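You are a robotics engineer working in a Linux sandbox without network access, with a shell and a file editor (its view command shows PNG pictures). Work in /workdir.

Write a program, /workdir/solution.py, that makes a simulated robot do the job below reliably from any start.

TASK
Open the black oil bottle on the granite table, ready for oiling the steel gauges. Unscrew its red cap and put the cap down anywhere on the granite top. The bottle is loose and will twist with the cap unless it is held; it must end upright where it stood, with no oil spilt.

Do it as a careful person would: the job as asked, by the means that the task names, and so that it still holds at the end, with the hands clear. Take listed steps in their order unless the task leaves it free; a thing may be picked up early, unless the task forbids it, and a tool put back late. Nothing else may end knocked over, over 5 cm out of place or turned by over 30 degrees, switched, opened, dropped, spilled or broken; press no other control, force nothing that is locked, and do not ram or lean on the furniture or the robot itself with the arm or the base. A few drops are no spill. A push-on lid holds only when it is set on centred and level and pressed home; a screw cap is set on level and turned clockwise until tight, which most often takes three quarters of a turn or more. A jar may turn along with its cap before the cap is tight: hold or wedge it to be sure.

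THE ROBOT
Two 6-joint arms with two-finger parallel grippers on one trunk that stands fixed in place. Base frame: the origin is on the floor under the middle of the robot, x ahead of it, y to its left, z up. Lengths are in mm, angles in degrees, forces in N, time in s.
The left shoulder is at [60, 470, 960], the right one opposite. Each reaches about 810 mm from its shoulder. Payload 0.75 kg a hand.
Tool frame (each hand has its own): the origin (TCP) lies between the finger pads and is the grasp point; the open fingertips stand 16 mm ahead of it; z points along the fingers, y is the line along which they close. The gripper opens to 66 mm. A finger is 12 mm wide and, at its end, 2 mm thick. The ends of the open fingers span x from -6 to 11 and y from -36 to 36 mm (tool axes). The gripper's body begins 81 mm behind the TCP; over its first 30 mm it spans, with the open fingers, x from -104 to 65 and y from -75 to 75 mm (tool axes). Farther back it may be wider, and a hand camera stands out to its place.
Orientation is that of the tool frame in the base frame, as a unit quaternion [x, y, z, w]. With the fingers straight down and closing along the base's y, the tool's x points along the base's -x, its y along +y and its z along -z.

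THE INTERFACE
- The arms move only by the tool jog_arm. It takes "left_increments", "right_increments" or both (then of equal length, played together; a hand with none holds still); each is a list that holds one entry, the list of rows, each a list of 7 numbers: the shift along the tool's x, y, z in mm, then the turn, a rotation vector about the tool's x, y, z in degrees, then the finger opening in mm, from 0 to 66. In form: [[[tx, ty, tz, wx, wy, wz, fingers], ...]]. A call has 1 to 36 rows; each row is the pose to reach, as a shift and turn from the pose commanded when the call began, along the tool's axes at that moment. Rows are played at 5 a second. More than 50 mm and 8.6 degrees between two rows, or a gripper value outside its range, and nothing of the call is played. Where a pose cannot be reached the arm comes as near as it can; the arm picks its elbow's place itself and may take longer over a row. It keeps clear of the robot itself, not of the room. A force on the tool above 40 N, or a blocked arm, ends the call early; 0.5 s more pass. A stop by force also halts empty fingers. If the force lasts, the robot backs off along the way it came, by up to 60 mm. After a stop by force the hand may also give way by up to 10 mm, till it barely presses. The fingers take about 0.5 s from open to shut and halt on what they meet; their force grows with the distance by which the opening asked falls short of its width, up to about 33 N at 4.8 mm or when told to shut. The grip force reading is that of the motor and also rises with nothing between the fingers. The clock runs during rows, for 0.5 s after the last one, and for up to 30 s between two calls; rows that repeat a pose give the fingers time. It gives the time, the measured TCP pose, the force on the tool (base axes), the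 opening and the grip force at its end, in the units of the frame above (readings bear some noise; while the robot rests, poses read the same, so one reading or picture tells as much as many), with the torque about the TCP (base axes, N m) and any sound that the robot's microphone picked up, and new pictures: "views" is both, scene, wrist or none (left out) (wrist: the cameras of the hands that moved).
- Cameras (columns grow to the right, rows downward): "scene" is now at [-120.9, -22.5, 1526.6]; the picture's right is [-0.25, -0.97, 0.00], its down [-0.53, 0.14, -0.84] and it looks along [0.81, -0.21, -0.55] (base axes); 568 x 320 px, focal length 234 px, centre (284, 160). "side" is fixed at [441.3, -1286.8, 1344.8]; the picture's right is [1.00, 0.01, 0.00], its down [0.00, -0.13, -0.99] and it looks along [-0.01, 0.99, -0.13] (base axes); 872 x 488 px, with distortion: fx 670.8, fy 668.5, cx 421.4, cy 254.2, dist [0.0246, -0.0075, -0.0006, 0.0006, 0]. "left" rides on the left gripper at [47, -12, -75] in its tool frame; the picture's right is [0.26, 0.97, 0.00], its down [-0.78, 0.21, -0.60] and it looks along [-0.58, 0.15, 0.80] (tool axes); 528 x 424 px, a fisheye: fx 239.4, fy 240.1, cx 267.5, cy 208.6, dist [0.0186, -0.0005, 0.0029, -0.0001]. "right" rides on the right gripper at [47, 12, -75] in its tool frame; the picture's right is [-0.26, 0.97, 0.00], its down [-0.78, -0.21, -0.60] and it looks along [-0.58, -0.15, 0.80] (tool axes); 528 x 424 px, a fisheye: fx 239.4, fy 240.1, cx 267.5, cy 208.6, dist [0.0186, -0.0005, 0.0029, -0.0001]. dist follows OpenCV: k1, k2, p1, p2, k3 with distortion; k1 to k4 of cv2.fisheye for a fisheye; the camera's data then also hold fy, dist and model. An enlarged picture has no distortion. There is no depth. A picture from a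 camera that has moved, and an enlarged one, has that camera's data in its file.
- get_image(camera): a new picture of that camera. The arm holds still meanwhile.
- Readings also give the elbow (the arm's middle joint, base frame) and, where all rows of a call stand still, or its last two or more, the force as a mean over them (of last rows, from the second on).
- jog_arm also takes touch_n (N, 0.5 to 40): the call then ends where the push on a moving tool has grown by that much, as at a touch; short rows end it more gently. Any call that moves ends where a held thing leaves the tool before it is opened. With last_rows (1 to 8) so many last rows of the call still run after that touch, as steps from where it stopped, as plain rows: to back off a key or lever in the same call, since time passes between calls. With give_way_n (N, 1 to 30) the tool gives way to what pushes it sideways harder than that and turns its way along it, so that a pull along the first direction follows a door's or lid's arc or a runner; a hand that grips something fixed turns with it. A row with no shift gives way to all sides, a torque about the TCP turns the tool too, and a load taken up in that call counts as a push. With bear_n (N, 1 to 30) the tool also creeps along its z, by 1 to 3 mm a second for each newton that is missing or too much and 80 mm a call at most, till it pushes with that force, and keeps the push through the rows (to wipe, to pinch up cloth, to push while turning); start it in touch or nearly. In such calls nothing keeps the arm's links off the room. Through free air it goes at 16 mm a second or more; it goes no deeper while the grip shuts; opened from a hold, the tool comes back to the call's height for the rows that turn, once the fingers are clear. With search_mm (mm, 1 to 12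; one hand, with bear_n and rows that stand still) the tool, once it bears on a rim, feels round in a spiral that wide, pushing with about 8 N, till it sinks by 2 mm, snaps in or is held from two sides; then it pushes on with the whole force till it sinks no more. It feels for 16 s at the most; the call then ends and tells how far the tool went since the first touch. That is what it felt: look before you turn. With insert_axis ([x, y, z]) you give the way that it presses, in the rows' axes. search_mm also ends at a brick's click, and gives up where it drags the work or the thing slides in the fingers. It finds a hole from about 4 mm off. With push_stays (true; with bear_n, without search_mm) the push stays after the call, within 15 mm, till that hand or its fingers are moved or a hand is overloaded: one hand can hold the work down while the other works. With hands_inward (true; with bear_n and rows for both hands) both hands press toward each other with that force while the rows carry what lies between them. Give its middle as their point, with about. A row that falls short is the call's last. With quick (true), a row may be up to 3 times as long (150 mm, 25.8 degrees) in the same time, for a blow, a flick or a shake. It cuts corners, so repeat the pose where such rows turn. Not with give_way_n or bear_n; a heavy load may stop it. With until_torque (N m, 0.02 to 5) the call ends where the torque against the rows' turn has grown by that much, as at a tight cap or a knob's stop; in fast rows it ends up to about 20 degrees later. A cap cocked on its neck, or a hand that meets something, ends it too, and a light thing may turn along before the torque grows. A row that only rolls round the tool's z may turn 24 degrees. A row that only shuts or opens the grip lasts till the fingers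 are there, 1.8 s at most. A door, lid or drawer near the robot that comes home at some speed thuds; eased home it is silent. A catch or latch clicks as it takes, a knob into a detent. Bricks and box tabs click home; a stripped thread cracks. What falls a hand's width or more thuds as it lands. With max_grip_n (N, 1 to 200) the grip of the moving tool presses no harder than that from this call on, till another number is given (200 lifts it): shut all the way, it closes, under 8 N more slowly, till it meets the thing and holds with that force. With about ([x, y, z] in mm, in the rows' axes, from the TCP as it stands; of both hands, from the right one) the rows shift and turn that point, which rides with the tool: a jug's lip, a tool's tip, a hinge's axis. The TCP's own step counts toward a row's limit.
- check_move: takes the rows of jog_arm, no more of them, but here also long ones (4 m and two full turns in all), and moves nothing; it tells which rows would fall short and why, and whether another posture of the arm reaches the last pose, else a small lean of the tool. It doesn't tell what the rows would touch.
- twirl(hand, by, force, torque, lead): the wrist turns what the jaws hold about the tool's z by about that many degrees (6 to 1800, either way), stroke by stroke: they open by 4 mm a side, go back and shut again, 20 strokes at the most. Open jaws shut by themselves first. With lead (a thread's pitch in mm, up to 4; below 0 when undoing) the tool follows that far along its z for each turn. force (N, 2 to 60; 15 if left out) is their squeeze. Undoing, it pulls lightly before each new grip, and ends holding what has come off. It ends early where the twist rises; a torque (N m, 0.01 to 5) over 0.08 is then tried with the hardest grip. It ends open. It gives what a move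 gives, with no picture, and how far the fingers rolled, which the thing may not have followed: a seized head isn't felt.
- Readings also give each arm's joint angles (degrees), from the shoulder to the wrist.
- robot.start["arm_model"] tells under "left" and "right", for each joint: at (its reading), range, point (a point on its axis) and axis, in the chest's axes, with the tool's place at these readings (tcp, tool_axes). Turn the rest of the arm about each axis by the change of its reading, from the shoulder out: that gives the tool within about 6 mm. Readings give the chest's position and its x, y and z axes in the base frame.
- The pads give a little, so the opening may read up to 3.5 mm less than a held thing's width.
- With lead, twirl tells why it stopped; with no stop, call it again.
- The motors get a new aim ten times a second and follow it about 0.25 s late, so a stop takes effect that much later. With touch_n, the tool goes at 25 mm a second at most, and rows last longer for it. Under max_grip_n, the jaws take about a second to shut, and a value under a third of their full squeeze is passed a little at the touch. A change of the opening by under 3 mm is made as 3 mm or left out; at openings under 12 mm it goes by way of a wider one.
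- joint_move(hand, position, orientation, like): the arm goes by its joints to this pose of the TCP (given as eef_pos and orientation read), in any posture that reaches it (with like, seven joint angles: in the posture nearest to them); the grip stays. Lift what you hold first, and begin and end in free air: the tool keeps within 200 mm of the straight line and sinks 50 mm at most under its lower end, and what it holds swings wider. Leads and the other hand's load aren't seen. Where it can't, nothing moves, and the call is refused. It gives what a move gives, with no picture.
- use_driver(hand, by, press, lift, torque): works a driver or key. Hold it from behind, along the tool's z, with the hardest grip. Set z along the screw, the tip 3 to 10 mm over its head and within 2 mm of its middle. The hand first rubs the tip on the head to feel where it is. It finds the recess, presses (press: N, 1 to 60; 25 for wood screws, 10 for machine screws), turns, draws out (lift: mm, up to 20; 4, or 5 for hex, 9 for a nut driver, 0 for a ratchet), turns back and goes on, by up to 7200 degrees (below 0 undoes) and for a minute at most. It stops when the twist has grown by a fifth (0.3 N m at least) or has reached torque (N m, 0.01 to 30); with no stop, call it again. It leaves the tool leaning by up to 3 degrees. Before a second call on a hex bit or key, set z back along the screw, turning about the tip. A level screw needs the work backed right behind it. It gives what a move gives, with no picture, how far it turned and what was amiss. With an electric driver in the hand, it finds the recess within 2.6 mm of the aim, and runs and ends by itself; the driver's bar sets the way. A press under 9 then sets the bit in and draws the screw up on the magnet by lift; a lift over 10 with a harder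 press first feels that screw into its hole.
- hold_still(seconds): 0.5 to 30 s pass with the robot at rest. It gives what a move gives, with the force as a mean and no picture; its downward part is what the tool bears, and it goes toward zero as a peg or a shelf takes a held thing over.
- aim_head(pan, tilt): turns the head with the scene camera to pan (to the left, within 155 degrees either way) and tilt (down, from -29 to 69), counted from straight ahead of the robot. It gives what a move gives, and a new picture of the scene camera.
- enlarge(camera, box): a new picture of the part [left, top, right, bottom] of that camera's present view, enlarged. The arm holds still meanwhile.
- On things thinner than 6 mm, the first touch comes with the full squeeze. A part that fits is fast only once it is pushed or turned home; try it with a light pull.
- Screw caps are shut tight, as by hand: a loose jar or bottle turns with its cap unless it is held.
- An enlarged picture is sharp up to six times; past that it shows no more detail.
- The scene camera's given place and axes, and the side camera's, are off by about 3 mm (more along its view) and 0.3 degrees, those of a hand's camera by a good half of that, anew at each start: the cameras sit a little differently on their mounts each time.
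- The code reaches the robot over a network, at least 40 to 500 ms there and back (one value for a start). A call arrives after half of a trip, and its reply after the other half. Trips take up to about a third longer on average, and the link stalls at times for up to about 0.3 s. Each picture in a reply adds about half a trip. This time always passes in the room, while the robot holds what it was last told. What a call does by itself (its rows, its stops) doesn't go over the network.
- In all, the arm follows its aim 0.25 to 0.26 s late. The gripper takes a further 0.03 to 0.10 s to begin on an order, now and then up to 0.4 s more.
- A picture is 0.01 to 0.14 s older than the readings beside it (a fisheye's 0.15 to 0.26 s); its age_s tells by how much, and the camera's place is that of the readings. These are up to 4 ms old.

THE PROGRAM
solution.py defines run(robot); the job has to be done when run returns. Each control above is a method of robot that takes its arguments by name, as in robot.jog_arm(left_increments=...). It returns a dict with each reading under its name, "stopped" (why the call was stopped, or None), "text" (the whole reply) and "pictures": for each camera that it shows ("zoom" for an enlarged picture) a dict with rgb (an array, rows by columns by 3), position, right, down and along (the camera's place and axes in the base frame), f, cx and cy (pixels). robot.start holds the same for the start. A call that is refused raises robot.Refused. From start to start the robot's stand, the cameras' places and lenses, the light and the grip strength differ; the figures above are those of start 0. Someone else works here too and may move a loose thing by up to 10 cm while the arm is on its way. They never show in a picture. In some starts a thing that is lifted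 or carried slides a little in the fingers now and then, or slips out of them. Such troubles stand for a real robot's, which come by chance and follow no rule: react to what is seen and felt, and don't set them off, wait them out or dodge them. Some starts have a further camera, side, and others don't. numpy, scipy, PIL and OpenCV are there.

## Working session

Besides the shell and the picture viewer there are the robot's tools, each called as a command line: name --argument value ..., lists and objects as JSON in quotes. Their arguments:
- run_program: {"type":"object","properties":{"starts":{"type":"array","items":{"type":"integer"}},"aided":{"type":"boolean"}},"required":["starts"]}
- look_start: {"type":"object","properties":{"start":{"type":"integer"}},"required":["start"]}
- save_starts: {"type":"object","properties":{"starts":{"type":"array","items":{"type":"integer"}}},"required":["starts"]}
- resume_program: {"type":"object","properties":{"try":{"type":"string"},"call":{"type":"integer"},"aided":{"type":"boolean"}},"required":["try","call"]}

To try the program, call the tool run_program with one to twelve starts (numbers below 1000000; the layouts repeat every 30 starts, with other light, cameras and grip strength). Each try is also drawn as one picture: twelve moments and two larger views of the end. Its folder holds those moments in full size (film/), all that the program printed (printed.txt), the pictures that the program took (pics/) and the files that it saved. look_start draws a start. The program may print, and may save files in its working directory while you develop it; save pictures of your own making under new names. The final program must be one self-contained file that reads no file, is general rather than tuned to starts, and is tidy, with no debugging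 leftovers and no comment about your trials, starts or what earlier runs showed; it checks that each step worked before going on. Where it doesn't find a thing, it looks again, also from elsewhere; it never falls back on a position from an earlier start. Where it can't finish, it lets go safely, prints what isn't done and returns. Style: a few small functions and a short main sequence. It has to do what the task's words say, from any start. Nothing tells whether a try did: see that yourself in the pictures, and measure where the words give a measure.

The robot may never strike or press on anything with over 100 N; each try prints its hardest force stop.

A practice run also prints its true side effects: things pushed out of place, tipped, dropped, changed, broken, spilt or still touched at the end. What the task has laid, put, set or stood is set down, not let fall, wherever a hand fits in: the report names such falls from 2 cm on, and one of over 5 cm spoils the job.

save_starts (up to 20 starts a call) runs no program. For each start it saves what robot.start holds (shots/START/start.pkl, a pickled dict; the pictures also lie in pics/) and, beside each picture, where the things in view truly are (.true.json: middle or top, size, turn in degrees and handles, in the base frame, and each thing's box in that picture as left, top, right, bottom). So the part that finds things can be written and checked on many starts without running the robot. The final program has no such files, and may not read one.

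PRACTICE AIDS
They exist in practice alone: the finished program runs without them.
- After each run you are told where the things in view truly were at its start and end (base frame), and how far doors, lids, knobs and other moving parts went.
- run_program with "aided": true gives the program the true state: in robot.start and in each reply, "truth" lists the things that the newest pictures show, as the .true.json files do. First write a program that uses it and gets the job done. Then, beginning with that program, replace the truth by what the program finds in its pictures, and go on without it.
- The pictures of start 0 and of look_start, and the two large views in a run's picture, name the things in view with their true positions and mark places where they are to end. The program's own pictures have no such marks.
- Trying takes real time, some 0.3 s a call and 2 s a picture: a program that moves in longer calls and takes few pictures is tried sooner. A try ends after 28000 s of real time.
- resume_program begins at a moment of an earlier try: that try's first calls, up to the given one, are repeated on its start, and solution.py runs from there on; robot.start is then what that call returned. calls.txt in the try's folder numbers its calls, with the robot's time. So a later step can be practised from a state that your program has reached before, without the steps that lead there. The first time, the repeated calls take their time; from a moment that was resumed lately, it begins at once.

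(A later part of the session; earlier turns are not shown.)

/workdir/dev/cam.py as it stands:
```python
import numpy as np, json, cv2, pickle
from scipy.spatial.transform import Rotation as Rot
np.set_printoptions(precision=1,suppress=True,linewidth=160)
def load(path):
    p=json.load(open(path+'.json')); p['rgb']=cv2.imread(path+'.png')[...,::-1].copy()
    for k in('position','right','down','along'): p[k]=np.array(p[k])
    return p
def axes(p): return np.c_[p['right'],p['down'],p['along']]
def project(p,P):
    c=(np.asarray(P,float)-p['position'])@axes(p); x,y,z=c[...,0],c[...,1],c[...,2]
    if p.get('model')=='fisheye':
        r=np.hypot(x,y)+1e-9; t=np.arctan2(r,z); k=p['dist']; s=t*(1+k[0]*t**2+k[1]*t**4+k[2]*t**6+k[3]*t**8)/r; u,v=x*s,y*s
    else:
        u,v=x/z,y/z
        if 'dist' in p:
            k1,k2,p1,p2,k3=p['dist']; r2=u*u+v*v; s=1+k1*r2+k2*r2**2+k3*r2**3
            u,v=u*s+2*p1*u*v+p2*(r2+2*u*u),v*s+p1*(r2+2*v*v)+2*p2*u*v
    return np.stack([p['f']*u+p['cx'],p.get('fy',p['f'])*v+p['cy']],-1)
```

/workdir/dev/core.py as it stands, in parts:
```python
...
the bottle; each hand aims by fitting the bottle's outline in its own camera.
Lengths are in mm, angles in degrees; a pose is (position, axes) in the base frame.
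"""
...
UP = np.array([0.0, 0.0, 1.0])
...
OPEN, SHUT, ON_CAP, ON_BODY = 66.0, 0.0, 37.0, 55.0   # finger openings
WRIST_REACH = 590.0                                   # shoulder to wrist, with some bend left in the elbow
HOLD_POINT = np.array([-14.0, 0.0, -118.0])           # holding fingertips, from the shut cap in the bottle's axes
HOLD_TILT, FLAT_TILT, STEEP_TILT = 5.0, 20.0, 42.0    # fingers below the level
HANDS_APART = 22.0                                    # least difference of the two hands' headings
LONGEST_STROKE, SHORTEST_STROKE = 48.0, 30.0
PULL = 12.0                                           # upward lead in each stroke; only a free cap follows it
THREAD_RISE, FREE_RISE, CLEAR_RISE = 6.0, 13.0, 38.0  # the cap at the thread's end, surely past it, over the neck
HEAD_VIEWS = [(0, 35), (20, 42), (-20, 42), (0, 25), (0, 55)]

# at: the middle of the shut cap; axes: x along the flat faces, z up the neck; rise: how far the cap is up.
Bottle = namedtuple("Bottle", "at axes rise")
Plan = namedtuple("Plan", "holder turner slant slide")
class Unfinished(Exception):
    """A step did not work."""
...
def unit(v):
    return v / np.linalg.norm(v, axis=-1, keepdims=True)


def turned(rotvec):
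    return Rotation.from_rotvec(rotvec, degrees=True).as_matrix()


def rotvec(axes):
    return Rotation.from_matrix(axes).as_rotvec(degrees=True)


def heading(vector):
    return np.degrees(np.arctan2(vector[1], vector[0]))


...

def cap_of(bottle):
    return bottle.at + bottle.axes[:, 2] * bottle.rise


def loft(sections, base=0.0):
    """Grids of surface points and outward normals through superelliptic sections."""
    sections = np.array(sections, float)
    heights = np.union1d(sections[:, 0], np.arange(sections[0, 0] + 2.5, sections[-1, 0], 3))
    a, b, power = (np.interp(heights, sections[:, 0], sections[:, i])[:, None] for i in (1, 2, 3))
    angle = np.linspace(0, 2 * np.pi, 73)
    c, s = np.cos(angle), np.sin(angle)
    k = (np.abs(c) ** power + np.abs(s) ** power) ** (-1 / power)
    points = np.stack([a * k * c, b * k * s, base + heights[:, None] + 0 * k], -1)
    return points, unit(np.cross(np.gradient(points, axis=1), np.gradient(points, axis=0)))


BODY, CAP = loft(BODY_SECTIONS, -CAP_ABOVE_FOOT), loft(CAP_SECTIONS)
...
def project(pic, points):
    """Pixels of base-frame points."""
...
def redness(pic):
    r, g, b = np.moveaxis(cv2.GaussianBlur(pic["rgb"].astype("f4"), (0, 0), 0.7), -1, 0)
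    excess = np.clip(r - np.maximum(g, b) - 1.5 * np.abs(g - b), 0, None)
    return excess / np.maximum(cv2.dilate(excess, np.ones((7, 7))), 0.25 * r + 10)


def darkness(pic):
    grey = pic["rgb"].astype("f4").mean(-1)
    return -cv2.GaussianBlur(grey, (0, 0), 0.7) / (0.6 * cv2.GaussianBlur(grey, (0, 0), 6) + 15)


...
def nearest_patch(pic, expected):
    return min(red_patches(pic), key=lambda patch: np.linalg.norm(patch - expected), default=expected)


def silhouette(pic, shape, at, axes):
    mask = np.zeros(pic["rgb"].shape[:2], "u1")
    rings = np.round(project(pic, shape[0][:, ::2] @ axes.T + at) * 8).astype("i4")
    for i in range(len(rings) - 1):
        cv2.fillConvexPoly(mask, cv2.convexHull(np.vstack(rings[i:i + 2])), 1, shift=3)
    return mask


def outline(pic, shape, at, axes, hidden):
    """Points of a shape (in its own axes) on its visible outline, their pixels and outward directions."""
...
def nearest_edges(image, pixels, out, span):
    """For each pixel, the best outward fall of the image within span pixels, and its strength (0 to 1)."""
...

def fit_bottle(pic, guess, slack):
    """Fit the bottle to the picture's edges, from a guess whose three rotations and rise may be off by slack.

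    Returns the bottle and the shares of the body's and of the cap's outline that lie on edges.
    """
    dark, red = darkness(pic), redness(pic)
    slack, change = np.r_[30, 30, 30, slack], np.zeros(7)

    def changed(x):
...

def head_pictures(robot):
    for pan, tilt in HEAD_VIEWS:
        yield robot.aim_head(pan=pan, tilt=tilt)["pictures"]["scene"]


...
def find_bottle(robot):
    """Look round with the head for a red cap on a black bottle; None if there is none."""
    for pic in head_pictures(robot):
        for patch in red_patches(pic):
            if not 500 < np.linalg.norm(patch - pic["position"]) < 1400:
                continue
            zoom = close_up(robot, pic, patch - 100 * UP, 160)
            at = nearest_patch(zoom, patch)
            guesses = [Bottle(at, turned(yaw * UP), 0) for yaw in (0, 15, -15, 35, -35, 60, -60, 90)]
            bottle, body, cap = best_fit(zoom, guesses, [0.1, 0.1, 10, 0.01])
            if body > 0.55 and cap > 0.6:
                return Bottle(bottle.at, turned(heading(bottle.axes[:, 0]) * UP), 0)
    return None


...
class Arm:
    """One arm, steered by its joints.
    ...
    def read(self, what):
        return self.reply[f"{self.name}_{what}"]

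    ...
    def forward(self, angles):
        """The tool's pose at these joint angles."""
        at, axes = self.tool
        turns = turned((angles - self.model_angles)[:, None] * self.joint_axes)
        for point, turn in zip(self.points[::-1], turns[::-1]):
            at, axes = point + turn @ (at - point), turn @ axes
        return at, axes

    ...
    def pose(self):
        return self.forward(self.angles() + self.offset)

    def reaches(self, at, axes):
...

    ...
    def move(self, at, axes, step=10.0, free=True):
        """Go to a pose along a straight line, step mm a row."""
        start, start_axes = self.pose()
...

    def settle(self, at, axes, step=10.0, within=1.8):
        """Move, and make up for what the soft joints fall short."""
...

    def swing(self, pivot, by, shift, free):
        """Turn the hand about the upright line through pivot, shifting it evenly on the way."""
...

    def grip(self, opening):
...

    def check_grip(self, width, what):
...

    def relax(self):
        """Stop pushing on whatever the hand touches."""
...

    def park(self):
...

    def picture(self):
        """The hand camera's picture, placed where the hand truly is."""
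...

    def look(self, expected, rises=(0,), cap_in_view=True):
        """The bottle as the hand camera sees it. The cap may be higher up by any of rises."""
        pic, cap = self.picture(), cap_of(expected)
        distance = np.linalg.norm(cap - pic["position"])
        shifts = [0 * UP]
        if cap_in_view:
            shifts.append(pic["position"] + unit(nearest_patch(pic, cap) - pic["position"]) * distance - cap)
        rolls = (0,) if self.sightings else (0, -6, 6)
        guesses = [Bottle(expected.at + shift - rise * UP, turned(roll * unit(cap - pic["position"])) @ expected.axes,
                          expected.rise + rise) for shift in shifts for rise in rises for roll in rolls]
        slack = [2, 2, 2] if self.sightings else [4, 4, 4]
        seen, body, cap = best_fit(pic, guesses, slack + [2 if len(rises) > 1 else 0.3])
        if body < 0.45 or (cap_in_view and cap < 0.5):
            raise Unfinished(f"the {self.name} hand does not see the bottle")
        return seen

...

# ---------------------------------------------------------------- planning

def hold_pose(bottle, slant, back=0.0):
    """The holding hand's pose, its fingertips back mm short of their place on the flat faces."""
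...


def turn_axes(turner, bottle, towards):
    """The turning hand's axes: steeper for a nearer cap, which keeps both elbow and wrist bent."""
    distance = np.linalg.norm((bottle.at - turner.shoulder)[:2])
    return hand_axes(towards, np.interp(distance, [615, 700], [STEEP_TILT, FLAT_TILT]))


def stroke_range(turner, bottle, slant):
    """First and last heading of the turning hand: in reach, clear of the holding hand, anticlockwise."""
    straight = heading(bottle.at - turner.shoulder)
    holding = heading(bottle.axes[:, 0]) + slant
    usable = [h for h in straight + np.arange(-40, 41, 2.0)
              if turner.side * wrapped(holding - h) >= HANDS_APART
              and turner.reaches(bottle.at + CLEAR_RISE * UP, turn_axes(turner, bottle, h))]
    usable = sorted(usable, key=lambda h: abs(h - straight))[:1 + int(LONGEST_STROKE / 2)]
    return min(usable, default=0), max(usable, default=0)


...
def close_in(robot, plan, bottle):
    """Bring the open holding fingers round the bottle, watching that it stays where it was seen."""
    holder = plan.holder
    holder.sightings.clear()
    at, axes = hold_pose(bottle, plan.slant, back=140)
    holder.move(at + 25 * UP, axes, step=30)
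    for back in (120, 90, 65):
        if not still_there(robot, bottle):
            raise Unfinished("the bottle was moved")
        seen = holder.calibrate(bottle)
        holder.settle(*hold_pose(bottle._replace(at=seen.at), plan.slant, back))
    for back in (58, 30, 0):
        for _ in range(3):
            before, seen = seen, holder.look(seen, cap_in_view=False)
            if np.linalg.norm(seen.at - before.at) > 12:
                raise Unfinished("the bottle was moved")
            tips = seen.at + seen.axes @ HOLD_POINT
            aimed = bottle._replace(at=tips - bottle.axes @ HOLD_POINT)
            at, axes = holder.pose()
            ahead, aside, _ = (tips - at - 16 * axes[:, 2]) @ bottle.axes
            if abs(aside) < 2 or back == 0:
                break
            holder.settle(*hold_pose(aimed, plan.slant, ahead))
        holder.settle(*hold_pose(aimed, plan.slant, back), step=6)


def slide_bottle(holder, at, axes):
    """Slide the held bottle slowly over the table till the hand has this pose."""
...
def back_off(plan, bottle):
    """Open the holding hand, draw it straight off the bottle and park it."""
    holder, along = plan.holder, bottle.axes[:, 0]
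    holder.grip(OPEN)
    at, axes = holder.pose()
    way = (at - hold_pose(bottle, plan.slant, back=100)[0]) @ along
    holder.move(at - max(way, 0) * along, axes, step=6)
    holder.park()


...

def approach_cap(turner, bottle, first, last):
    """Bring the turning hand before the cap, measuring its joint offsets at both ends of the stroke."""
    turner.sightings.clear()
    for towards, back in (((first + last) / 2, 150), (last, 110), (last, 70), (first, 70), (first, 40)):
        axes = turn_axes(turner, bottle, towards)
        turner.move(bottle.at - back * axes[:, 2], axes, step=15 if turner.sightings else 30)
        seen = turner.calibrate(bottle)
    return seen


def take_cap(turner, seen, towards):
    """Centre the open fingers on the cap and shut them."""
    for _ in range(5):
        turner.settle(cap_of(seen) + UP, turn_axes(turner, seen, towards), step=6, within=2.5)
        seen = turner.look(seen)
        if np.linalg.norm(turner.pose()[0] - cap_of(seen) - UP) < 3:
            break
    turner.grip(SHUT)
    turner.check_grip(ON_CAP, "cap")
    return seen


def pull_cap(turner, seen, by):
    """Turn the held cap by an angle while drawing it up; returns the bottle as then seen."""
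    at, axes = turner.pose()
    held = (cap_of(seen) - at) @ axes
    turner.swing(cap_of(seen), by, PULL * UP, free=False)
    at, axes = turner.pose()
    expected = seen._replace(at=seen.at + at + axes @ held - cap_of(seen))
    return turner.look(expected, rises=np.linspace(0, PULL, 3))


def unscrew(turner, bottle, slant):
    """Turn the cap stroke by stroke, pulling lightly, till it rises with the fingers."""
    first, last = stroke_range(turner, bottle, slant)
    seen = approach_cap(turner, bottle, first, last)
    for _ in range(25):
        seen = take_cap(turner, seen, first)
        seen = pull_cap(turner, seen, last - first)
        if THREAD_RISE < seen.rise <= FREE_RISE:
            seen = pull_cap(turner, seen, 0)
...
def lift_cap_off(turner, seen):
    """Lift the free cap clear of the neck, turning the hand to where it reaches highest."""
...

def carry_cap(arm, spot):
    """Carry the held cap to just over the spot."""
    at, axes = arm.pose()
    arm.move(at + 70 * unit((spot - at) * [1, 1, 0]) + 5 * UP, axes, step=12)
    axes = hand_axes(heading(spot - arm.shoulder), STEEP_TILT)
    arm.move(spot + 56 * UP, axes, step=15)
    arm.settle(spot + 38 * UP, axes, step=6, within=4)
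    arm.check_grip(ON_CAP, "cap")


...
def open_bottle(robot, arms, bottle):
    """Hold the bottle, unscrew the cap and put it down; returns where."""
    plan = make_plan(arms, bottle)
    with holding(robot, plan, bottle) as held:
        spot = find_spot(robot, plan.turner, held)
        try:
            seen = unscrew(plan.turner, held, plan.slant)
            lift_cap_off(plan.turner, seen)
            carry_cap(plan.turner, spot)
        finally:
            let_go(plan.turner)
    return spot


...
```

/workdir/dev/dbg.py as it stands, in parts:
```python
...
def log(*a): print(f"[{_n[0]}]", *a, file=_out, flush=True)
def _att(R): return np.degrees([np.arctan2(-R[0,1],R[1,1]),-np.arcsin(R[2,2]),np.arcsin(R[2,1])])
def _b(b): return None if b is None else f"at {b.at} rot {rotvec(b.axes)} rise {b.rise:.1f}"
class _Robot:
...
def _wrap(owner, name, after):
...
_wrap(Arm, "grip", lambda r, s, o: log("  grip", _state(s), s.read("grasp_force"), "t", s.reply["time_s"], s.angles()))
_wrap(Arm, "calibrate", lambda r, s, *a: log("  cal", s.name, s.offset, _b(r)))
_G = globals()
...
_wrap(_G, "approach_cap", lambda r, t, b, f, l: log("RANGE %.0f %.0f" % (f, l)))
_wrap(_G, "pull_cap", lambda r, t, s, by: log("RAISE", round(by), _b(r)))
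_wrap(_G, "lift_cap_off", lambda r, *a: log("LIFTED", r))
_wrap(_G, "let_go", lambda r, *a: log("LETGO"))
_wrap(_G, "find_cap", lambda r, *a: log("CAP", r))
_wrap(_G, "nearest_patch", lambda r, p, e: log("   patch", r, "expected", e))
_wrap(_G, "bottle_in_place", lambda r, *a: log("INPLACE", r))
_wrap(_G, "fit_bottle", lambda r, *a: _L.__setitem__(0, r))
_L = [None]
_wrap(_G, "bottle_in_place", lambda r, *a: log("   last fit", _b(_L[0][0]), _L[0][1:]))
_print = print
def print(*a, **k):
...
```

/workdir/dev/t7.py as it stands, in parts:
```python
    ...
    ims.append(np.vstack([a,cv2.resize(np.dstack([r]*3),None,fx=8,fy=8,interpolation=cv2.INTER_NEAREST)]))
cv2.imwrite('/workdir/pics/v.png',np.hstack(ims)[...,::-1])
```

```bash
cd /workdir/dev; cp core.py core_v3.py; python - <<'E'
s=open('core.py').read()
def rep(a,b):
    global s
    assert s.count(a)>=1,a
    s=s.replace(a,b)
def span(a,b,new):
    global s
    i=s.index(a); j=s.index(b,i); s=s[:i]+new+s[j:]
span('PULL = 12.0','HEAD_VIEWS','''PULL = 14.0                                           # upward lead in each stroke; only a free cap follows it
FREE_RISE, CLEAR_RISE = 4.5, 38.0                     # more than a stroke of the thread gives; well over the neck
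''')
span('# at: the middle','Plan =','''# at: the middle of the shut cap; axes: x along the flat faces, z up the neck.
Bottle = namedtuple("Bottle", "at axes")
''')
span('def cap_of','def loft','')
span('def fit_bottle','def head_pictures','''def fit_bottle(pic, guess, slack, with_body=True):
    """Fit the bottle, or its cap alone, to the picture's edges; the guess's rotations may be off by slack.

    Returns the bottle and the shares of the body's and of the cap's outline that lie on edges.
    """
    dark, red = darkness(pic), redness(pic)
    slack, change = np.r_[30, 30, 30, slack], np.zeros(6)

    def changed(x):
        return Bottle(guess.at + x[:3], turned(x[3:]) @ guess.axes)

    def misfit(x):
        at, axes = changed(x)
        return np.sum((project(pic, points @ axes.T + at) - edges) * out, -1)

    for span in (14, 10, 7, 5, 3, 2, 2):
        now, parts = changed(change), []
        cap = silhouette(pic, CAP, *now)
        views = [(CAP, red, cap)]
        if with_body:
            both = cap | silhouette(pic, BODY, *now)
            views = [(CAP, red, both if pic["position"][2] < now.at[2] - 60 else cap), (BODY, dark, both)]
        for shape, image, hidden in views:
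            points, pixels, out = outline(pic, shape, *now, hidden)
            parts.append((points, out, *nearest_edges(image, pixels, out, span), np.full(len(out), shape is CAP)))
        points, out, edges, strength, on_cap = (np.concatenate(part) for part in zip(*parts))
        for _ in range(3):
            weight = 0.5 * strength / np.hypot(1, misfit(change) / (0.35 * span))
            change = least_squares(lambda x: np.r_[misfit(x) * weight, x / slack], change, method="lm").x
    good = strength * (np.abs(misfit(change)) < 1.2)
    return changed(change), *(good[part].sum() / max(part.sum(), 20) for part in (~on_cap, on_cap))


def best_fit(pic, guesses, slack, with_body=True):
    return max((fit_bottle(pic, guess, slack, with_body) for guess in guesses), key=lambda fit: 2 * fit[1] + fit[2])


''')
rep('Bottle(at, turned(yaw * UP), 0)','Bottle(at, turned(yaw * UP))')
rep('[0.1, 0.1, 10, 0.01]','[0.1, 0.1, 10]')
rep('turned(heading(bottle.axes[:, 0]) * UP), 0)','turned(heading(bottle.axes[:, 0]) * UP))')
span('    def look(self','# ---------------------------------------------------------------- planning','''    def look(self, expected, with_body):
        """The bottle as the hand camera sees it, going by its whole outline or by the cap's alone."""
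        pic = self.picture()
        sight = expected.at - pic["position"]
        behind_patch = pic["position"] + unit(nearest_patch(pic, expected.at) - pic["position"]) * np.linalg.norm(sight)
        rolls, slack = ((0,), 2) if self.sightings else ((0, -6, 6), 4)
        guesses = [Bottle(at, turned(roll * unit(sight)) @ expected.axes)
                   for at in (expected.at, behind_patch) for roll in rolls]
        seen, body, cap = best_fit(pic, guesses, [slack] * 3, with_body)
        if (body if with_body else cap) < 0.5:
            raise Unfinished(f"the {self.name} hand does not see the {'bottle' if with_body else 'cap'}")
        return seen

    def look_at_cap(self, expected):
        return self.look(Bottle(expected, np.eye(3)), with_body=False).at

    def calibrate(self, bottle, with_body):
        """Look at the bottle, whose place is known, and refine the joint offsets. Returns it as seen."""
        seen = self.look(bottle, with_body)
        at, axes = self.pose()
        self.sightings.append((self.angles(), (seen.at - at) @ axes, axes.T @ seen.axes, bottle))

        def miss(offset):
            misses = [offset / 4]
            for angles, point, turn, known in self.sightings:
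                at, axes = self.forward(angles + offset)
                misses += [(at + axes @ point - known.at) / 2, rotvec(turn @ known.axes.T @ axes) / [2.5, 2, 1]]
            return np.concatenate(misses)
        self.offset = least_squares(miss, self.offset, method="lm").x
        at, axes = self.pose()
        return Bottle(at + axes @ self.sightings[-1][1], axes @ self.sightings[-1][2])


''')
rep('def turn_axes(turner, bottle, towards):','def turn_axes(turner, cap, towards):')
rep('np.linalg.norm((bottle.at - turner.shoulder)[:2])','np.linalg.norm((cap - turner.shoulder)[:2])')
rep('turn_axes(turner, bottle, h)','turn_axes(turner, bottle.at, h)')
rep('holder.calibrate(bottle)','holder.calibrate(bottle, with_body=True)')
rep('holder.look(seen, cap_in_view=False)','holder.look(seen, with_body=True)')
rep('holder.move(at - max(way, 0) * along, axes, step=6)','holder.move(at - max(way, 0) * along + 15 * UP, axes, step=6)')
span('def approach_cap','def carry_cap','''def approach_cap(turner, bottle, first, last):
    """Bring the turning hand before the cap, measuring its joint offsets at both ends of the stroke."""
    turner.sightings.clear()
    for towards, back in (((first + last) / 2, 150), (last, 110), (last, 70), (first, 70), (first, 40)):
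        axes = turn_axes(turner, bottle.at, towards)
        turner.move(bottle.at - back * axes[:, 2], axes, step=15 if turner.sightings else 30)
        seen = turner.calibrate(bottle, with_body=False)
    return seen.at


def take_cap(arm, cap, axes):
    """Centre the open fingers on the cap and shut them; returns where it is."""
    for _ in range(5):
        arm.settle(cap + UP, axes, step=6, within=2.5)
        cap = arm.look_at_cap(cap)
        if np.linalg.norm(arm.pose()[0] - cap - UP) < 3:
            break
    arm.grip(SHUT)
    arm.check_grip(ON_CAP, "cap")
    return cap


def unscrew(turner, bottle, slant):
    """Turn the cap stroke by stroke, pulling lightly, till the hand rises with it; then lift it off."""
    first, last = stroke_range(turner, bottle, slant)
    cap = approach_cap(turner, bottle, first, last)
    for _ in range(25):
        cap = take_cap(turner, cap, turn_axes(turner, bottle.at, first))
        height = turner.pose()[0][2]
        turner.swing(cap, last - first, PULL * UP, free=False)
        if turner.pose()[0][2] > height + FREE_RISE:
            return lift_off(turner, height + CLEAR_RISE)
        turner.relax()
        turner.grip(OPEN)
        turner.swing(cap, first - last, cap + UP - turner.pose()[0], free=True)
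    raise Unfinished("the cap did not come off")


def lift_off(turner, height):
    """Lift the free cap straight up, turning the hand to where it reaches highest."""
    clear = np.r_[turner.pose()[0][:2], height]
    axes = turn_axes(turner, clear, heading(clear - turner.shoulder))
    for extra in (0, 4):
        turner.move(clear + extra * UP, axes, step=4, free=False)
        if turner.pose()[0][2] > height - 9:
            return
    raise Unfinished("the cap did not lift off the neck")


def pick_up_cap(arm, cap, axes):
    """Take the cap from the table, aiming by the hand camera."""
    for back in (140, 90, 50):
        arm.settle(cap - back * axes[:, 2], axes, step=20, within=4)
        cap = arm.look_at_cap(cap)
    arm.settle(cap + 6 * UP, axes, step=6, within=4)
    arm.grip(SHUT)
    arm.check_grip(ON_CAP, "cap")
    arm.move(cap + 60 * UP, axes, step=6)


''')
rep('def take_cap(arm, cap, axes):','def take_cap(arm, cap, axes):')
rep('''            seen = unscrew(plan.turner, held, plan.slant)
            lift_cap_off(plan.turner, seen)
''','''            unscrew(plan.turner, held, plan.slant)
''')
open('core.py','w').write(s)
d=open('dbg.py').read()
d=d.replace(' rise {b.rise:.1f}','')
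d=d.replace('''_wrap(_G, "pull_cap", lambda r, t, s, by: log("RAISE", round(by), _b(r)))\n''','')
d=d.replace('"lift_cap_off"','"lift_off"').replace('lambda r, s, *a: log("  cal"','lambda r, s, *a, **k: log("  cal"')
d=d.replace('''_wrap(_G, "nearest_patch", lambda r, p, e: log("   patch", r, "expected", e))\n''','')
d=d.replace('_L[0][1:])','"%.2f" % _L[0][1])').replace('"   last fit"','"   final"')
open('dbg.py','w').write(d)
E
cat core.py dbg.py > ../solution.py; python -c "import core"; grep -n "rise\|cap_of" core.py
cat > t8.py <<'E'
import cam, core as C, numpy as np, cv2, glob, sys, random
fs=sorted(f[:-4] for f in glob.glob('/workdir/runs/0[01]*/pics/*_left.png') if '/000_' not in f and f.split('/')[3][:3] in ('009','010'))
random.seed(1); random.shuffle(fs); res=[]
for f in fs[:150]:
    p=cam.load(f); exp=p['position']+C.unit(p['along'])*100
    at=C.nearest_patch(p,np.array([575,10,1097.]))
    b,_,sc=C.best_fit(p,[C.Bottle(at,C.turned(r*C.unit(at-p['position']))) for r in (0,-6,6)],[4,4,4],False)
    res.append((sc,f,b,p))
res.sort(key=lambda r:r[0]); print(np.round([r[0] for r in res],2))
ims=[]
for sc,f,b,p in res[:12]:
    im=cv2.resize(p['rgb'],None,fx=2,fy=2); pts,px,out=C.outline(p,C.CAP,*b,C.silhouette(p,C.CAP,*b))
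    for u in px: cv2.circle(im,tuple(np.round((u+.5)*2-.5).astype(int)),1,(0,255,0),-1)
    x,y=np.clip((C.project(p,b.at)*2).astype(int),160,[1056-160,848-160]); t=im[y-160:y+160,x-160:x+160].copy()
    cv2.putText(t,f"{f.split('/')[3]} {f[-8:-5]} {sc:.2f}",(3,15),0,.5,(255,255,0)); ims.append(t)
cv2.imwrite('/workdir/pics/v.png',np.vstack([np.hstack(ims[i:i+4]) for i in (0,4,8)])[...,::-1])
E
python t8.py
```

```text
600:    """Turn the cap stroke by stroke, pulling lightly, till the hand rises with it; then lift it off."""
[0.8 0.9 0.9 0.9 0.9 0.9 0.9 0.9 0.9 0.9 0.9 0.9 0.9 0.9 0.9 0.9 0.9 0.9 0.9 0.9 0.9 0.9 0.9 0.9 0.9 0.9 0.9 0.9 0.9 0.9 0.9 0.9 0.9 0.9 0.9 0.9 0.9 0.9 0.9
 0.9 0.9 0.9 0.9 0.9 0.9 0.9 0.9 0.9 0.9 0.9 0.9 0.9 0.9 0.9 0.9 0.9 0.9 0.9 0.9 1.  1.  1.  1.  1.  1.  1.  1.  1.  1.  1.  1.  1.  1.  1.  1.  1.  1.  1.
 1.  1.  1.  1.  1.  1.  1.  1.  1.  1.  1.  1.  1.  1.  1.  1.  1.  1.  1.  1.  1.  1.  1.  1.  1.  1.  1.  1.  1.  1.  1.  1.  1.  1.  1.  1.  1.  1.  1.
 1.  1.  1.  1.  1.  1.  1.  1.  1.  1.  1.  1.  1.  1.  1.  1.  1.  1.  1.  1.  1.  1.  1.  1.  1.  1.  1.  1.  1.  1.  1.  1.  1. ]
```

View /workdir/pics/v.png

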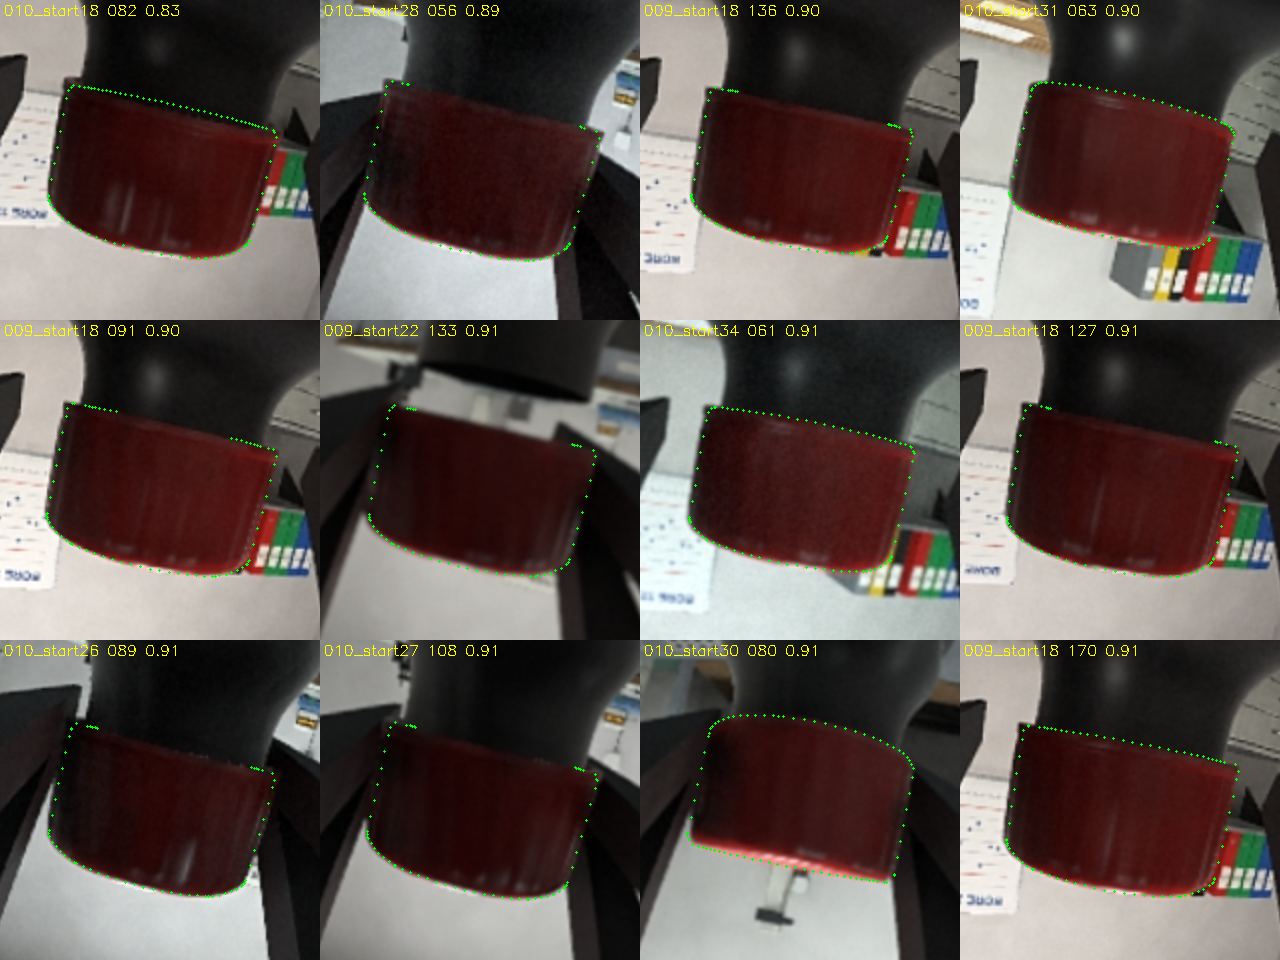

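run_program --starts '[18,20,22,35,36,37,38,39,41,47,53,59]' --aided true

```text
start 18: the program ran to its end; ended at 176 s after 101 calls; force stops 0; side effects: none; picture: runs/011_start18/film.png
truly, at the start (base frame, mm): slideway oil bottle middle [580.0, 0.0, 991.0], turned 0.0 degrees; sponge middle [450.0, -180.0, 896.0]; try square middle [650.0, -330.0, 884.0], turned -90.0 degrees
truly, at the end (base frame, mm): slideway oil bottle middle [579.0, -1.0, 991.0], turned 0.0 degrees; sponge middle [450.0, -180.0, 896.0]; try square middle [650.0, -330.0, 884.0], turned -90.0 degrees

start 20: the program ran to its end; ended at 184 s after 105 calls; force stops 0; side effects: none; picture: runs/011_start20/film.png
truly, at the start (base frame, mm): slideway oil bottle middle [580.0, 0.0, 991.0], turned 0.0 degrees; sponge middle [450.0, -180.0, 896.0]; try square middle [650.0, -330.0, 884.0], turned -90.0 degrees
truly, at the end (base frame, mm): slideway oil bottle middle [580.0, 1.0, 991.0], turned 0.0 degrees; sponge middle [450.0, -180.0, 896.0]; try square middle [650.0, -330.0, 884.0], turned -90.0 degrees

start 22: the program ran to its end; ended at 193 s after 106 calls; force stops 0; side effects: none; picture: runs/011_start22/film.png
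truly, at the start (base frame, mm): slideway oil bottle middle [580.0, 0.0, 991.0], turned 0.0 degrees; sponge middle [450.0, -180.0, 896.0]; try square middle [650.0, -330.0, 884.0], turned -90.0 degrees
truly, at the end (base frame, mm): slideway oil bottle middle [582.0, 2.0, 991.0], turned 0.0 degrees; sponge middle [450.0, -180.0, 896.0]; try square middle [650.0, -330.0, 884.0], turned -90.0 degrees

start 35: the program ran to its end; ended at 186 s after 104 calls; force stops 0; side effects: none; picture: runs/011_start35/film.png
truly, at the start (base frame, mm): slideway oil bottle middle [580.0, 0.0, 991.0], turned 0.0 degrees; sponge middle [450.0, -180.0, 896.0]; try square middle [650.0, -330.0, 884.0], turned -90.0 degrees
truly, at the end (base frame, mm): slideway oil bottle middle [581.0, 2.0, 991.0], turned 0.0 degrees; sponge middle [450.0, -180.0, 896.0]

start 36: the program ran to its end; ended at 164 s after 98 calls; force stops 0; side effects: none; picture: runs/011_start36/film.png
truly, at the start (base frame, mm): slideway oil bottle middle [530.0, 50.0, 991.0], turned 0.0 degrees; lid middle [530.0, 50.0, 1095.0], turned 0.0 degrees; try square middle [600.0, -280.0, 884.0], turned -90.0 degrees; sponge middle [400.0, -130.0, 896.0]
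truly, at the end (base frame, mm): slideway oil bottle middle [528.0, 52.0, 991.0], turned 0.0 degrees; try square middle [600.0, -280.0, 884.0], turned -90.0 degrees; lid middle [539.0, 256.0, 891.0], turned -75.0 degrees; sponge middle [400.0, -130.0, 896.0]

start 37: the program ran to its end; ended at 171 s after 107 calls; force stops 0; side effects: none; picture: runs/011_start37/film.png
truly, at the start (base frame, mm): slideway oil bottle middle [580.0, 50.0, 991.0], turned 0.0 degrees
truly, at the end (base frame, mm): slideway oil bottle middle [580.0, 50.0, 991.0], turned 1.0 degrees; lid middle [597.0, 258.0, 891.0], turned -74.0 degrees

start 38: the program ran to its end; ended at 190 s after 114 calls; force stops 0; side effects: none; picture: runs/011_start38/film.png
truly, at the start (base frame, mm): slideway oil bottle middle [580.0, 0.0, 991.0], turned 0.0 degrees; sponge middle [450.0, -180.0, 896.0]; try square middle [650.0, -330.0, 884.0], turned -90.0 degrees
truly, at the end (base frame, mm): slideway oil bottle middle [580.0, 4.0, 991.0], turned 0.0 degrees; sponge middle [450.0, -180.0, 896.0]; try square middle [650.0, -330.0, 884.0], turned -90.0 degrees

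start 39: the program ran to its end; ended at 177 s after 98 calls; force stops 0; side effects: none; picture: runs/011_start39/film.png
truly, at the start (base frame, mm): slideway oil bottle middle [530.0, 50.0, 991.0], turned 0.0 degrees; lid middle [530.0, 50.0, 1095.0], turned 0.0 degrees; try square middle [600.0, -280.0, 884.0], turned -90.0 degrees; sponge middle [400.0, -130.0, 896.0]
truly, at the end (base frame, mm): slideway oil bottle middle [532.0, 50.0, 991.0], turned 0.0 degrees; lid middle [528.0, 251.0, 891.0], turned -67.0 degrees; try square middle [600.0, -280.0, 884.0], turned -90.0 degrees; sponge middle [400.0, -130.0, 896.0]

start 41: the program ran to its end; ended at 177 s after 100 calls; force stops 0; side effects: none; picture: runs/011_start41/film.png
truly, at the start (base frame, mm): slideway oil bottle middle [580.0, 0.0, 991.0], turned 0.0 degrees; sponge middle [450.0, -180.0, 896.0]; try square middle [650.0, -330.0, 884.0], turned -90.0 degrees
truly, at the end (base frame, mm): slideway oil bottle middle [581.0, 2.0, 991.0], turned 0.0 degrees; sponge middle [450.0, -180.0, 896.0]; try square middle [650.0, -330.0, 884.0], turned -90.0 degrees

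start 47: the program ran to its end; ended at 176 s after 104 calls; force stops 0; side effects: none; picture: runs/011_start47/film.png
truly, at the start (base frame, mm): slideway oil bottle middle [580.0, 0.0, 991.0], turned 0.0 degrees; sponge middle [450.0, -180.0, 896.0]; try square middle [650.0, -330.0, 884.0], turned -90.0 degrees
truly, at the end (base frame, mm): slideway oil bottle middle [579.0, 1.0, 991.0], turned 1.0 degrees; sponge middle [450.0, -180.0, 896.0]; try square middle [650.0, -330.0, 884.0], turned -90.0 degrees

start 53: the program ran to its end; ended at 226 s after 115 calls; force stops 0; side effects: none; picture: runs/011_start53/film.png
truly, at the start (base frame, mm): slideway oil bottle middle [580.0, 0.0, 991.0], turned 0.0 degrees; sponge middle [450.0, -180.0, 896.0]; try square middle [650.0, -330.0, 884.0], turned -90.0 degrees
truly, at the end (base frame, mm): slideway oil bottle middle [581.0, 0.0, 991.0], turned 0.0 degrees; sponge middle [450.0, -180.0, 896.0]; try square middle [650.0, -330.0, 884.0], turned -90.0 degrees

start 59: the program ran to its end; ended at 176 s after 107 calls; force stops 0; side effects: none; picture: runs/011_start59/film.png
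truly, at the start (base frame, mm): slideway oil bottle middle [580.0, 0.0, 991.0], turned 0.0 degrees; sponge middle [450.0, -180.0, 896.0]; try square middle [650.0, -330.0, 884.0], turned -90.0 degrees
truly, at the end (base frame, mm): slideway oil bottle middle [581.0, 1.0, 991.0], turned 1.0 degrees; sponge middle [450.0, -180.0, 896.0]; try square middle [650.0, -330.0, 884.0], turned -90.0 degrees
```

```bash
cd /workdir/dev; cat > stats.py <<'E'
import re,glob,sys,numpy as np
for d in sorted(sum((glob.glob(f'/workdir/runs/{p}_*') for p in sys.argv[1:]),[])):
    L=open(d+'/dbg.txt').read().split('\n')
    F={'l':[0],'r':[0]}; el={'l':[180],'r':[180]}; dz=[]; lid=None; tilt=0; bz=0; z0=None; sc=[]; pos=[]; lastlid=None; yaw=0
    for l in L:
        m=re.search(r'(go|push|grip) ([lr]) \[([^\]]*)\] .* F \[([^\]]*)\] op ([\d.]+)',l)
        if m:
            F[m[2]].append(np.linalg.norm([float(x) for x in m[4].split(',')])); z=float(m[3].split()[2])
            k=re.search(r' t [\d.]+ \[([^\]]*)\]',l)
            if k: el[m[2]].append(float(k[1].split()[2]))
            if m[1]=='grip': z0=z if 30<float(m[5])<45 else None
            elif m[1]=='push' and z0 and z0>1000: dz.append(round(z-z0,1)); z0=None
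        m=re.search(r"'sli', \[([^\]]*)\], ([-\d.]+), (\d+)",l)
        if m: p=[float(x) for x in m[1].split(',')]; pos.append(p); tilt=max(tilt,int(m[3])); yaw=max(yaw,abs(float(m[2])))
        m=re.search(r"'lid', (\[[^\]]*\]), ([-\d.]+), (\d+)",l)
        if m: lastlid=m[1]+' tilt '+m[3]
        m=re.search(r'fit at .* ([\d.]+) ([\d.]+)$',l)
        if m: sc.append(float(m[1]) or float(m[2]))
    pos=np.array(pos) if pos else np.zeros((1,3))
    pr=[l.split('PRINT')[1][:90] for l in L if 'PRINT' in l]
    print(d.split('/')[-1],'F',*(round(max(v)) for v in F.values()),'elbow',*(min(v) for v in el.values()),'dz',dz,'| bottle tilt',tilt,'yaw',yaw,'span',np.ptp(pos,axis=0),'score',min(sc),'lid',lastlid,*pr, 'TRACEBACK' if any('Traceback' in l for l in L) else '')
E
python stats.py 011; grep -h "PLAN\|RANGE" ../runs/011_*/dbg.txt | cut -d' ' -f2- | sort | uniq -c
```

```text
011_start18 F 36 24 elbow 35.6 59.6 dz [3.6, 2.1, 3.1, 2.3, 2.6, 9.4] | bottle tilt 2 yaw 1.0 span [3. 2. 2.] score 0.88 lid [576.0, 208.0, 891.0] tilt 0 
011_start20 F 35 22 elbow 38.6 59.1 dz [3.3, 2.3, 0.8, 2.8, 3.0, 9.4] | bottle tilt 1 yaw 0 span [2. 1. 1.] score 0.9 lid [578.0, 205.0, 891.0] tilt 0 
011_start22 F 34 25 elbow 38.7 60.2 dz [1.5, 1.0, 1.1, 1.5, 1.4, 9.1] | bottle tilt 1 yaw 1.0 span [2. 2. 1.] score 0.89 lid [575.0, 216.0, 891.0] tilt 0 
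011_start35 F 32 26 elbow 47.7 56.8 dz [0.2, 0.7, 0.0, -0.9, 0.7, 0.0, 11.3] | bottle tilt 1 yaw 0 span [2. 2. 1.] score 0.9 lid [588.0, 204.0, 891.0] tilt 0 
011_start36 F 31 32 elbow 56.1 50.7 dz [-1.0, -0.1, 1.0, 0.2, 0.7, 12.5] | bottle tilt 0 yaw 0 span [2. 2. 1.] score 0.87 lid [539.0, 256.0, 891.0] tilt 0 
011_start37 F 35 29 elbow 48.7 36.2 dz [-0.4, 0.2, -0.3, 0.5, -0.8, 7.4] | bottle tilt 0 yaw 1.0 span [1. 1. 1.] score 0.83 lid [597.0, 258.0, 891.0] tilt 0 
011_start38 F 32 24 elbow 46.3 60.1 dz [-0.9, 0.2, -0.3, 0.3, -0.1, -0.1, 8.5] | bottle tilt 1 yaw 0 span [2. 5. 1.] score 0.89 lid [575.0, 207.0, 891.0] tilt 0 
011_start39 F 34 26 elbow 55.6 52.0 dz [0.9, -0.1, -0.1, 0.2, 1.2, 12.7] | bottle tilt 1 yaw 0 span [4. 2. 1.] score 0.25 lid [528.0, 251.0, 891.0] tilt 0 
011_start41 F 34 29 elbow 42.9 57.9 dz [1.9, 2.0, 2.3, 1.7, 2.0, 8.2] | bottle tilt 1 yaw 0 span [2. 2. 1.] score 0.84 lid [579.0, 220.0, 891.0] tilt 0 
011_start47 F 33 25 elbow 45.9 60.2 dz [-0.1, 0.5, 0.1, 0.9, 0.5, 0.0, 9.1] | bottle tilt 1 yaw 1.0 span [1. 2. 1.] score 0.85 lid [578.0, 203.0, 891.0] tilt 0 
011_start53 F 38 27 elbow 43.9 60.8 dz [0.7, 1.4, 1.6, 1.0, 1.7, 1.8, 10.9] | bottle tilt 1 yaw 0 span [2. 1. 1.] score 0.85 lid [574.0, 208.0, 891.0] tilt 0 
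011_start59 F 33 25 elbow 47.1 58.6 dz [1.5, 0.1, 0.2, -0.3, 1.5, 1.1, 12.4] | bottle tilt 1 yaw 1.0 span [2. 2. 1.] score 0.87 lid [585.0, 210.0, 891.0] tilt 0 
     12 PLAN hold right 0.0 [0. 0. 0.]
      1 RANGE -63 -23
      1 RANGE -64 -22
      1 RANGE -65 -23
      3 RANGE -66 -22
      2 RANGE -68 -22
      1 RANGE -69 -23
      3 RANGE -70 -22
```

```bash
cd /workdir/runs; python - <<'E'
import re,numpy as np
for d in ('011_start53','011_start18','011_start37','011_start39'):
    R=[]
    for l in open(d+'/dbg.txt'):
        m=re.search(r'(go|push|grip) ([lr]) \[([^\]]*)\] .* F \[([^\]]*)\]',l)
        if m: R.append((round(np.linalg.norm([float(x) for x in m[4].split(',')]),1),l.strip()[:130]))
    print(d); [print('  ',*r) for r in sorted(R)[::-1][:6]]
E
grep -B3 -A3 " 0.25 " 011_start39/dbg.txt | cut -c1-150; grep "cal left" 011_start18/dbg.txt | cut -c1-150
```

```text
011_start53
   37.9 [79]    push l [ 583.2   -7.3 1107.3] [-22.1  21.3  -0.1] F [-21.5, 29.0, -11.6] op 35.7 err [  1.7   0.5 -12.2] 13
   36.8 [83]    go l [ 581.5   -6.4 1107.6] [-66.5  20.1  -0.2] F [30.5, -19.8, 5.8] op 65.7 err [ 0.5 -0.8  0.7] 1
   36.0 [85]    go l [ 580.1   -4.9 1106.1] [-66.3  19.9  -0.1] F [30.2, -18.9, 4.9] op 65.7 err [0.7 0.1 0.6] 1
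   35.5 [65]    push l [ 581.5   -5.7 1108.8] [-22.5  21.1  -0.1] F [-18.9, 27.9, -11.2] op 36.6 err [  1.    0.4 -12.9] 13
   35.3 [47]    push l [ 581.5   -7.6 1106.4] [-22.3  21.3  -0.1] F [-20.5, 28.4, -4.5] op 36.3 err [  1.2  -0.3 -12.6] 13
   34.9 [74]    go l [ 578.7   -4.8 1103.8] [-66.6  20.1  -0.2] F [29.3, -18.2, 5.4] op 66.0 err [-0.6  0.3 -1.6] 1
011_start18
   36.3 [72]    go l [ 579.8   -9.3 1107.6] [-68.9  21.1  -0.1] F [30.2, -19.2, 5.8] op 65.8 err [0.8 0.2 2. ] 1
   36.1 [65]    go l [ 577.    -7.7 1104.5] [-68.7  21.3  -0.1] F [30.6, -18.4, 5.3] op 65.8 err [-0.5  0.8  0.7] 1
   35.8 [68]    push l [ 578.4   -8.4 1106.4] [-22.8  22.9   0.6] F [-20.9, 28.7, -4.4] op 35.8 err [  2.6   2.6 -11.7] 14
   35.6 [58]    go l [ 576.7   -7.2 1102.7] [-68.7  21.5  -0.2] F [29.6, -19.1, 4.8] op 66.0 err [-0.   0.6 -1.8] 1
   35.0 [54]    push l [ 578.3   -8.9 1105.2] [-23.4  22.6   0.8] F [-20.2, 26.1, -11.7] op 35.4 err [  0.5   0.7 -11.9] 14
   34.0 [41]   grip l [ 575.1  -11.3 1102.3] [-69.3  21.5   0. ] F [-29.0, 17.8, -0.9] op 35.1 31.7 t 54.7 [ 33.2  45.3  37.1  50.7  47.  
011_start37
   34.6 [83]    go l [ 564.7   44.4 1107.8] [-70.1  30.    0.3] F [30.1, -15.0, 8.2] op 65.6 err [-1.7 -0.5  4.7] 1
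   33.0 [65]    go l [ 566.3   43.2 1099.3] [-70.6  30.2   0.1] F [28.3, -15.5, 6.9] op 66.0 err [ 0.1 -1.1 -2. ] 2
   32.9 [56]    go l [ 567.6   43.8 1091.6] [-69.9  30.7  -0.6] F [28.3, -15.8, 5.9] op 66.0 err [ 1.3 -1.  -9.7] 1
   32.3 [75]    go l [ 565.8   43.7 1106.3] [-70.3  29.8   0.1] F [27.1, -16.2, 6.8] op 65.6 err [-0.7 -1.   4.4] 1
   32.0 [61]    push l [ 565.4   44.6 1100.5] [-21.6  32.3  -0.2] F [-19.2, 23.0, -11.3] op 38.3 err [  0.7  -0.6 -14.3] 14
   31.4 [79]    push l [ 567.2   45.3 1100.5] [-21.8  31.9   0. ] F [-18.5, 21.9, -12.8] op 37.4 err [  0.4   0.6 -14.8] 14
011_start39
   34.4 [55]    push l [ 534.4   44.  1089.5] [-21.3  39.1   0.2] F [-18.7, 24.0, -16.0] op 35.7 err [  0.7  -0.2 -14.2] 14
   33.5 [72]    push l [ 534.8   44.8 1093.8] [-22.2  38.7   0.2] F [-18.3, 23.2, -15.8] op 36.4 err [  0.8   0.3 -12.8] 14
   32.1 [62]    push l [ 534.5   44.3 1093.5] [-21.3  39.2  -0.1] F [-17.5, 24.6, -10.8] op 36.4 err [  0.7   0.1 -13.8] 14
   31.1 [41]    push l [ 533.7   45.1 1094.5] [-22.   38.9   0.6] F [-18.1, 23.7, -8.7] op 36.0 err [  0.8   0.5 -13.1] 14
   30.5 [66]    go l [ 535.8   45.7 1086.9] [-69.3  38.1  -0.2] F [24.9, -16.4, 6.3] op 66.1 err [ 2.2 -0.4 -7.4] 1
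   29.8 [76]    go l [ 533.3   46.2 1093.9] [-69.6  37.6   0.1] F [23.0, -17.4, 7.5] op 66.1 err [-0.9 -0.5 -1.2] 1
[1]   TRUTH [('sli', [530.0, 50.0, 991.0], 0.0, 0)]
[1]    go l [ 297.4  470.1 1164.3] [-0.2 88.1 -1.1] F [12.0, -1.2, 10.2] op 66.1 err [-2.4  0.2  4.3] 10
[2]    go r [ 295.8 -469.6 1166. ] [ 0.3 88.5 -0.5] F [3.5, -0.1, -6.0] op 66.1 err [-4.   0.5  6. ] 1
[4]    fit at [ -17.8  100.1 1343.1] rot [  0.    0.  -42.3] 0.25 0.05
[5]    fit at [ 531.6   47.9 1091.4] rot [ 0.  -0.   0.5] 0.89 1.00
[5] FOUND at [ 531.6   47.9 1091.4] rot [0.  0.  0.5]
[5] PLAN hold right 0.0 [0. 0. 0.]
[28]   cal left [ 0.8 -2.5  1.3 -1.5  0.9 -0.9] at [ 570.8   -1.1 1095. ] rot [-0.5  0.4 -1.4]
[30]   cal left [ 1.2 -2.8  3.5 -0.5 -2.5 -1.6] at [ 570.7   -0.4 1095.4] rot [-0.8  0.7 -3.3]
[32]   cal left [ 1.1 -2.7  3.3  0.  -2.5 -2.5] at [ 569.7   -0.9 1097.6] rot [-0.6  0.7  0. ]
[34]   cal left [ 1.2 -2.7  3.6 -0.9 -2.6 -2. ] at [ 571.5   -2.2 1096.6] rot [0.5 1.2 0.5]
[36]   cal left [ 1.2 -2.8  3.8 -1.1 -2.7 -2. ] at [ 572.5   -3.7 1096.4] rot [-0.1  0.8  0.2]
```

```bash
cd /workdir/dev; python - <<'E'
s=open('core.py').read()
def rep(a,b):
    global s
    assert s.count(a)>=1,a
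    s=s.replace(a,b)
def span(a,b,new):
    global s
    i=s.index(a); j=s.index(b,i); s=s[:i]+new+s[j:]
rep('WRIST_REACH = 590.0','WRIST_REACH = 586.0')
rep('HANDS_APART = 22.0','HANDS_APART = 24.0')
rep('FREE_RISE, CLEAR_RISE = 4.5, 38.0','FREE_RISE, CLEAR_RISE = 4.0, 38.0')
span('def unscrew','def lift_off','''def pull_cap(turner, cap, by):
    """Turn the held cap by an angle while drawing it up lightly; whether it rose."""
    height = turner.pose()[0][2]
    turner.swing(cap, by, PULL * UP, free=False)
    return turner.pose()[0][2] > height + FREE_RISE


def unscrew(turner, bottle, slant):
    """Turn the cap stroke by stroke till it comes free; returns where it sat."""
    first, last = stroke_range(turner, bottle, slant)
    cap = approach_cap(turner, bottle, first, last)
    for _ in range(25):
        cap = take_cap(turner, cap, turn_axes(turner, bottle.at, first))
        if pull_cap(turner, cap, last - first) and pull_cap(turner, cap, 0):
            return cap
        turner.relax()
        turner.grip(OPEN)
        turner.swing(cap, first - last, cap + UP - turner.pose()[0], free=True)
    raise Unfinished("the cap did not come off")


''')
rep('''            unscrew(plan.turner, held, plan.slant)
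''','''            seat = unscrew(plan.turner, held, plan.slant)
            lift_off(plan.turner, seat[2] + CLEAR_RISE)
''')
open('core.py','w').write(s)
E
cat > test_move.py <<'E'


# ======== development test: first slide the bottle somewhere else
_job = _run
def _run(robot):
    arms = [Arm(robot, "left"), Arm(robot, "right")]
    for arm in arms: arm.park()
    bottle = find_bottle(robot)
    rng = np.random.default_rng(int(abs(robot.start["head pan, tilt"][0]) * 1000 + robot.start["head pan, tilt"][1] * 10))
    for _ in range(200):
        a = rng.uniform(*ANGLES); shift = rng.uniform(70, 100) * np.array([np.cos(np.radians(a)), np.sin(np.radians(a)), 0])
        plans = [Plan(h, t, t.side * lean, shift) for lean in (0, 4, 8) for t, h in (arms, arms[::-1])
                 if all(h.reaches(*hold_pose(b, t.side * lean)) for b in (bottle, bottle._replace(at=bottle.at + shift)))]
        if plans: break
    plan = plans[0]
    log("PRESLIDE", plan.holder.name, plan.slant, shift)
    close_in(robot, plan, bottle); plan.holder.grip(SHUT)
    at, axes = plan.holder.pose()
    slide_bottle(plan.holder, at + shift, axes)
    back_off(plan, bottle._replace(at=bottle.at + shift))
    for arm in arms:
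        Arm._keep[arm.name] = arm
    log("JOB"); _job(robot)
Arm._keep = {}
_init = Arm.__init__
def _new_init(self, robot, name):
    _init(self, robot, name)
    if name in Arm._keep: self.reply, self.aim = Arm._keep[name].reply, Arm._keep[name].aim
Arm.__init__ = _new_init
ANGLES = (-110, 70)
E
cat core.py dbg.py test_move.py > ../solution.py; python -c "import core"
```

```text
(no output)
```

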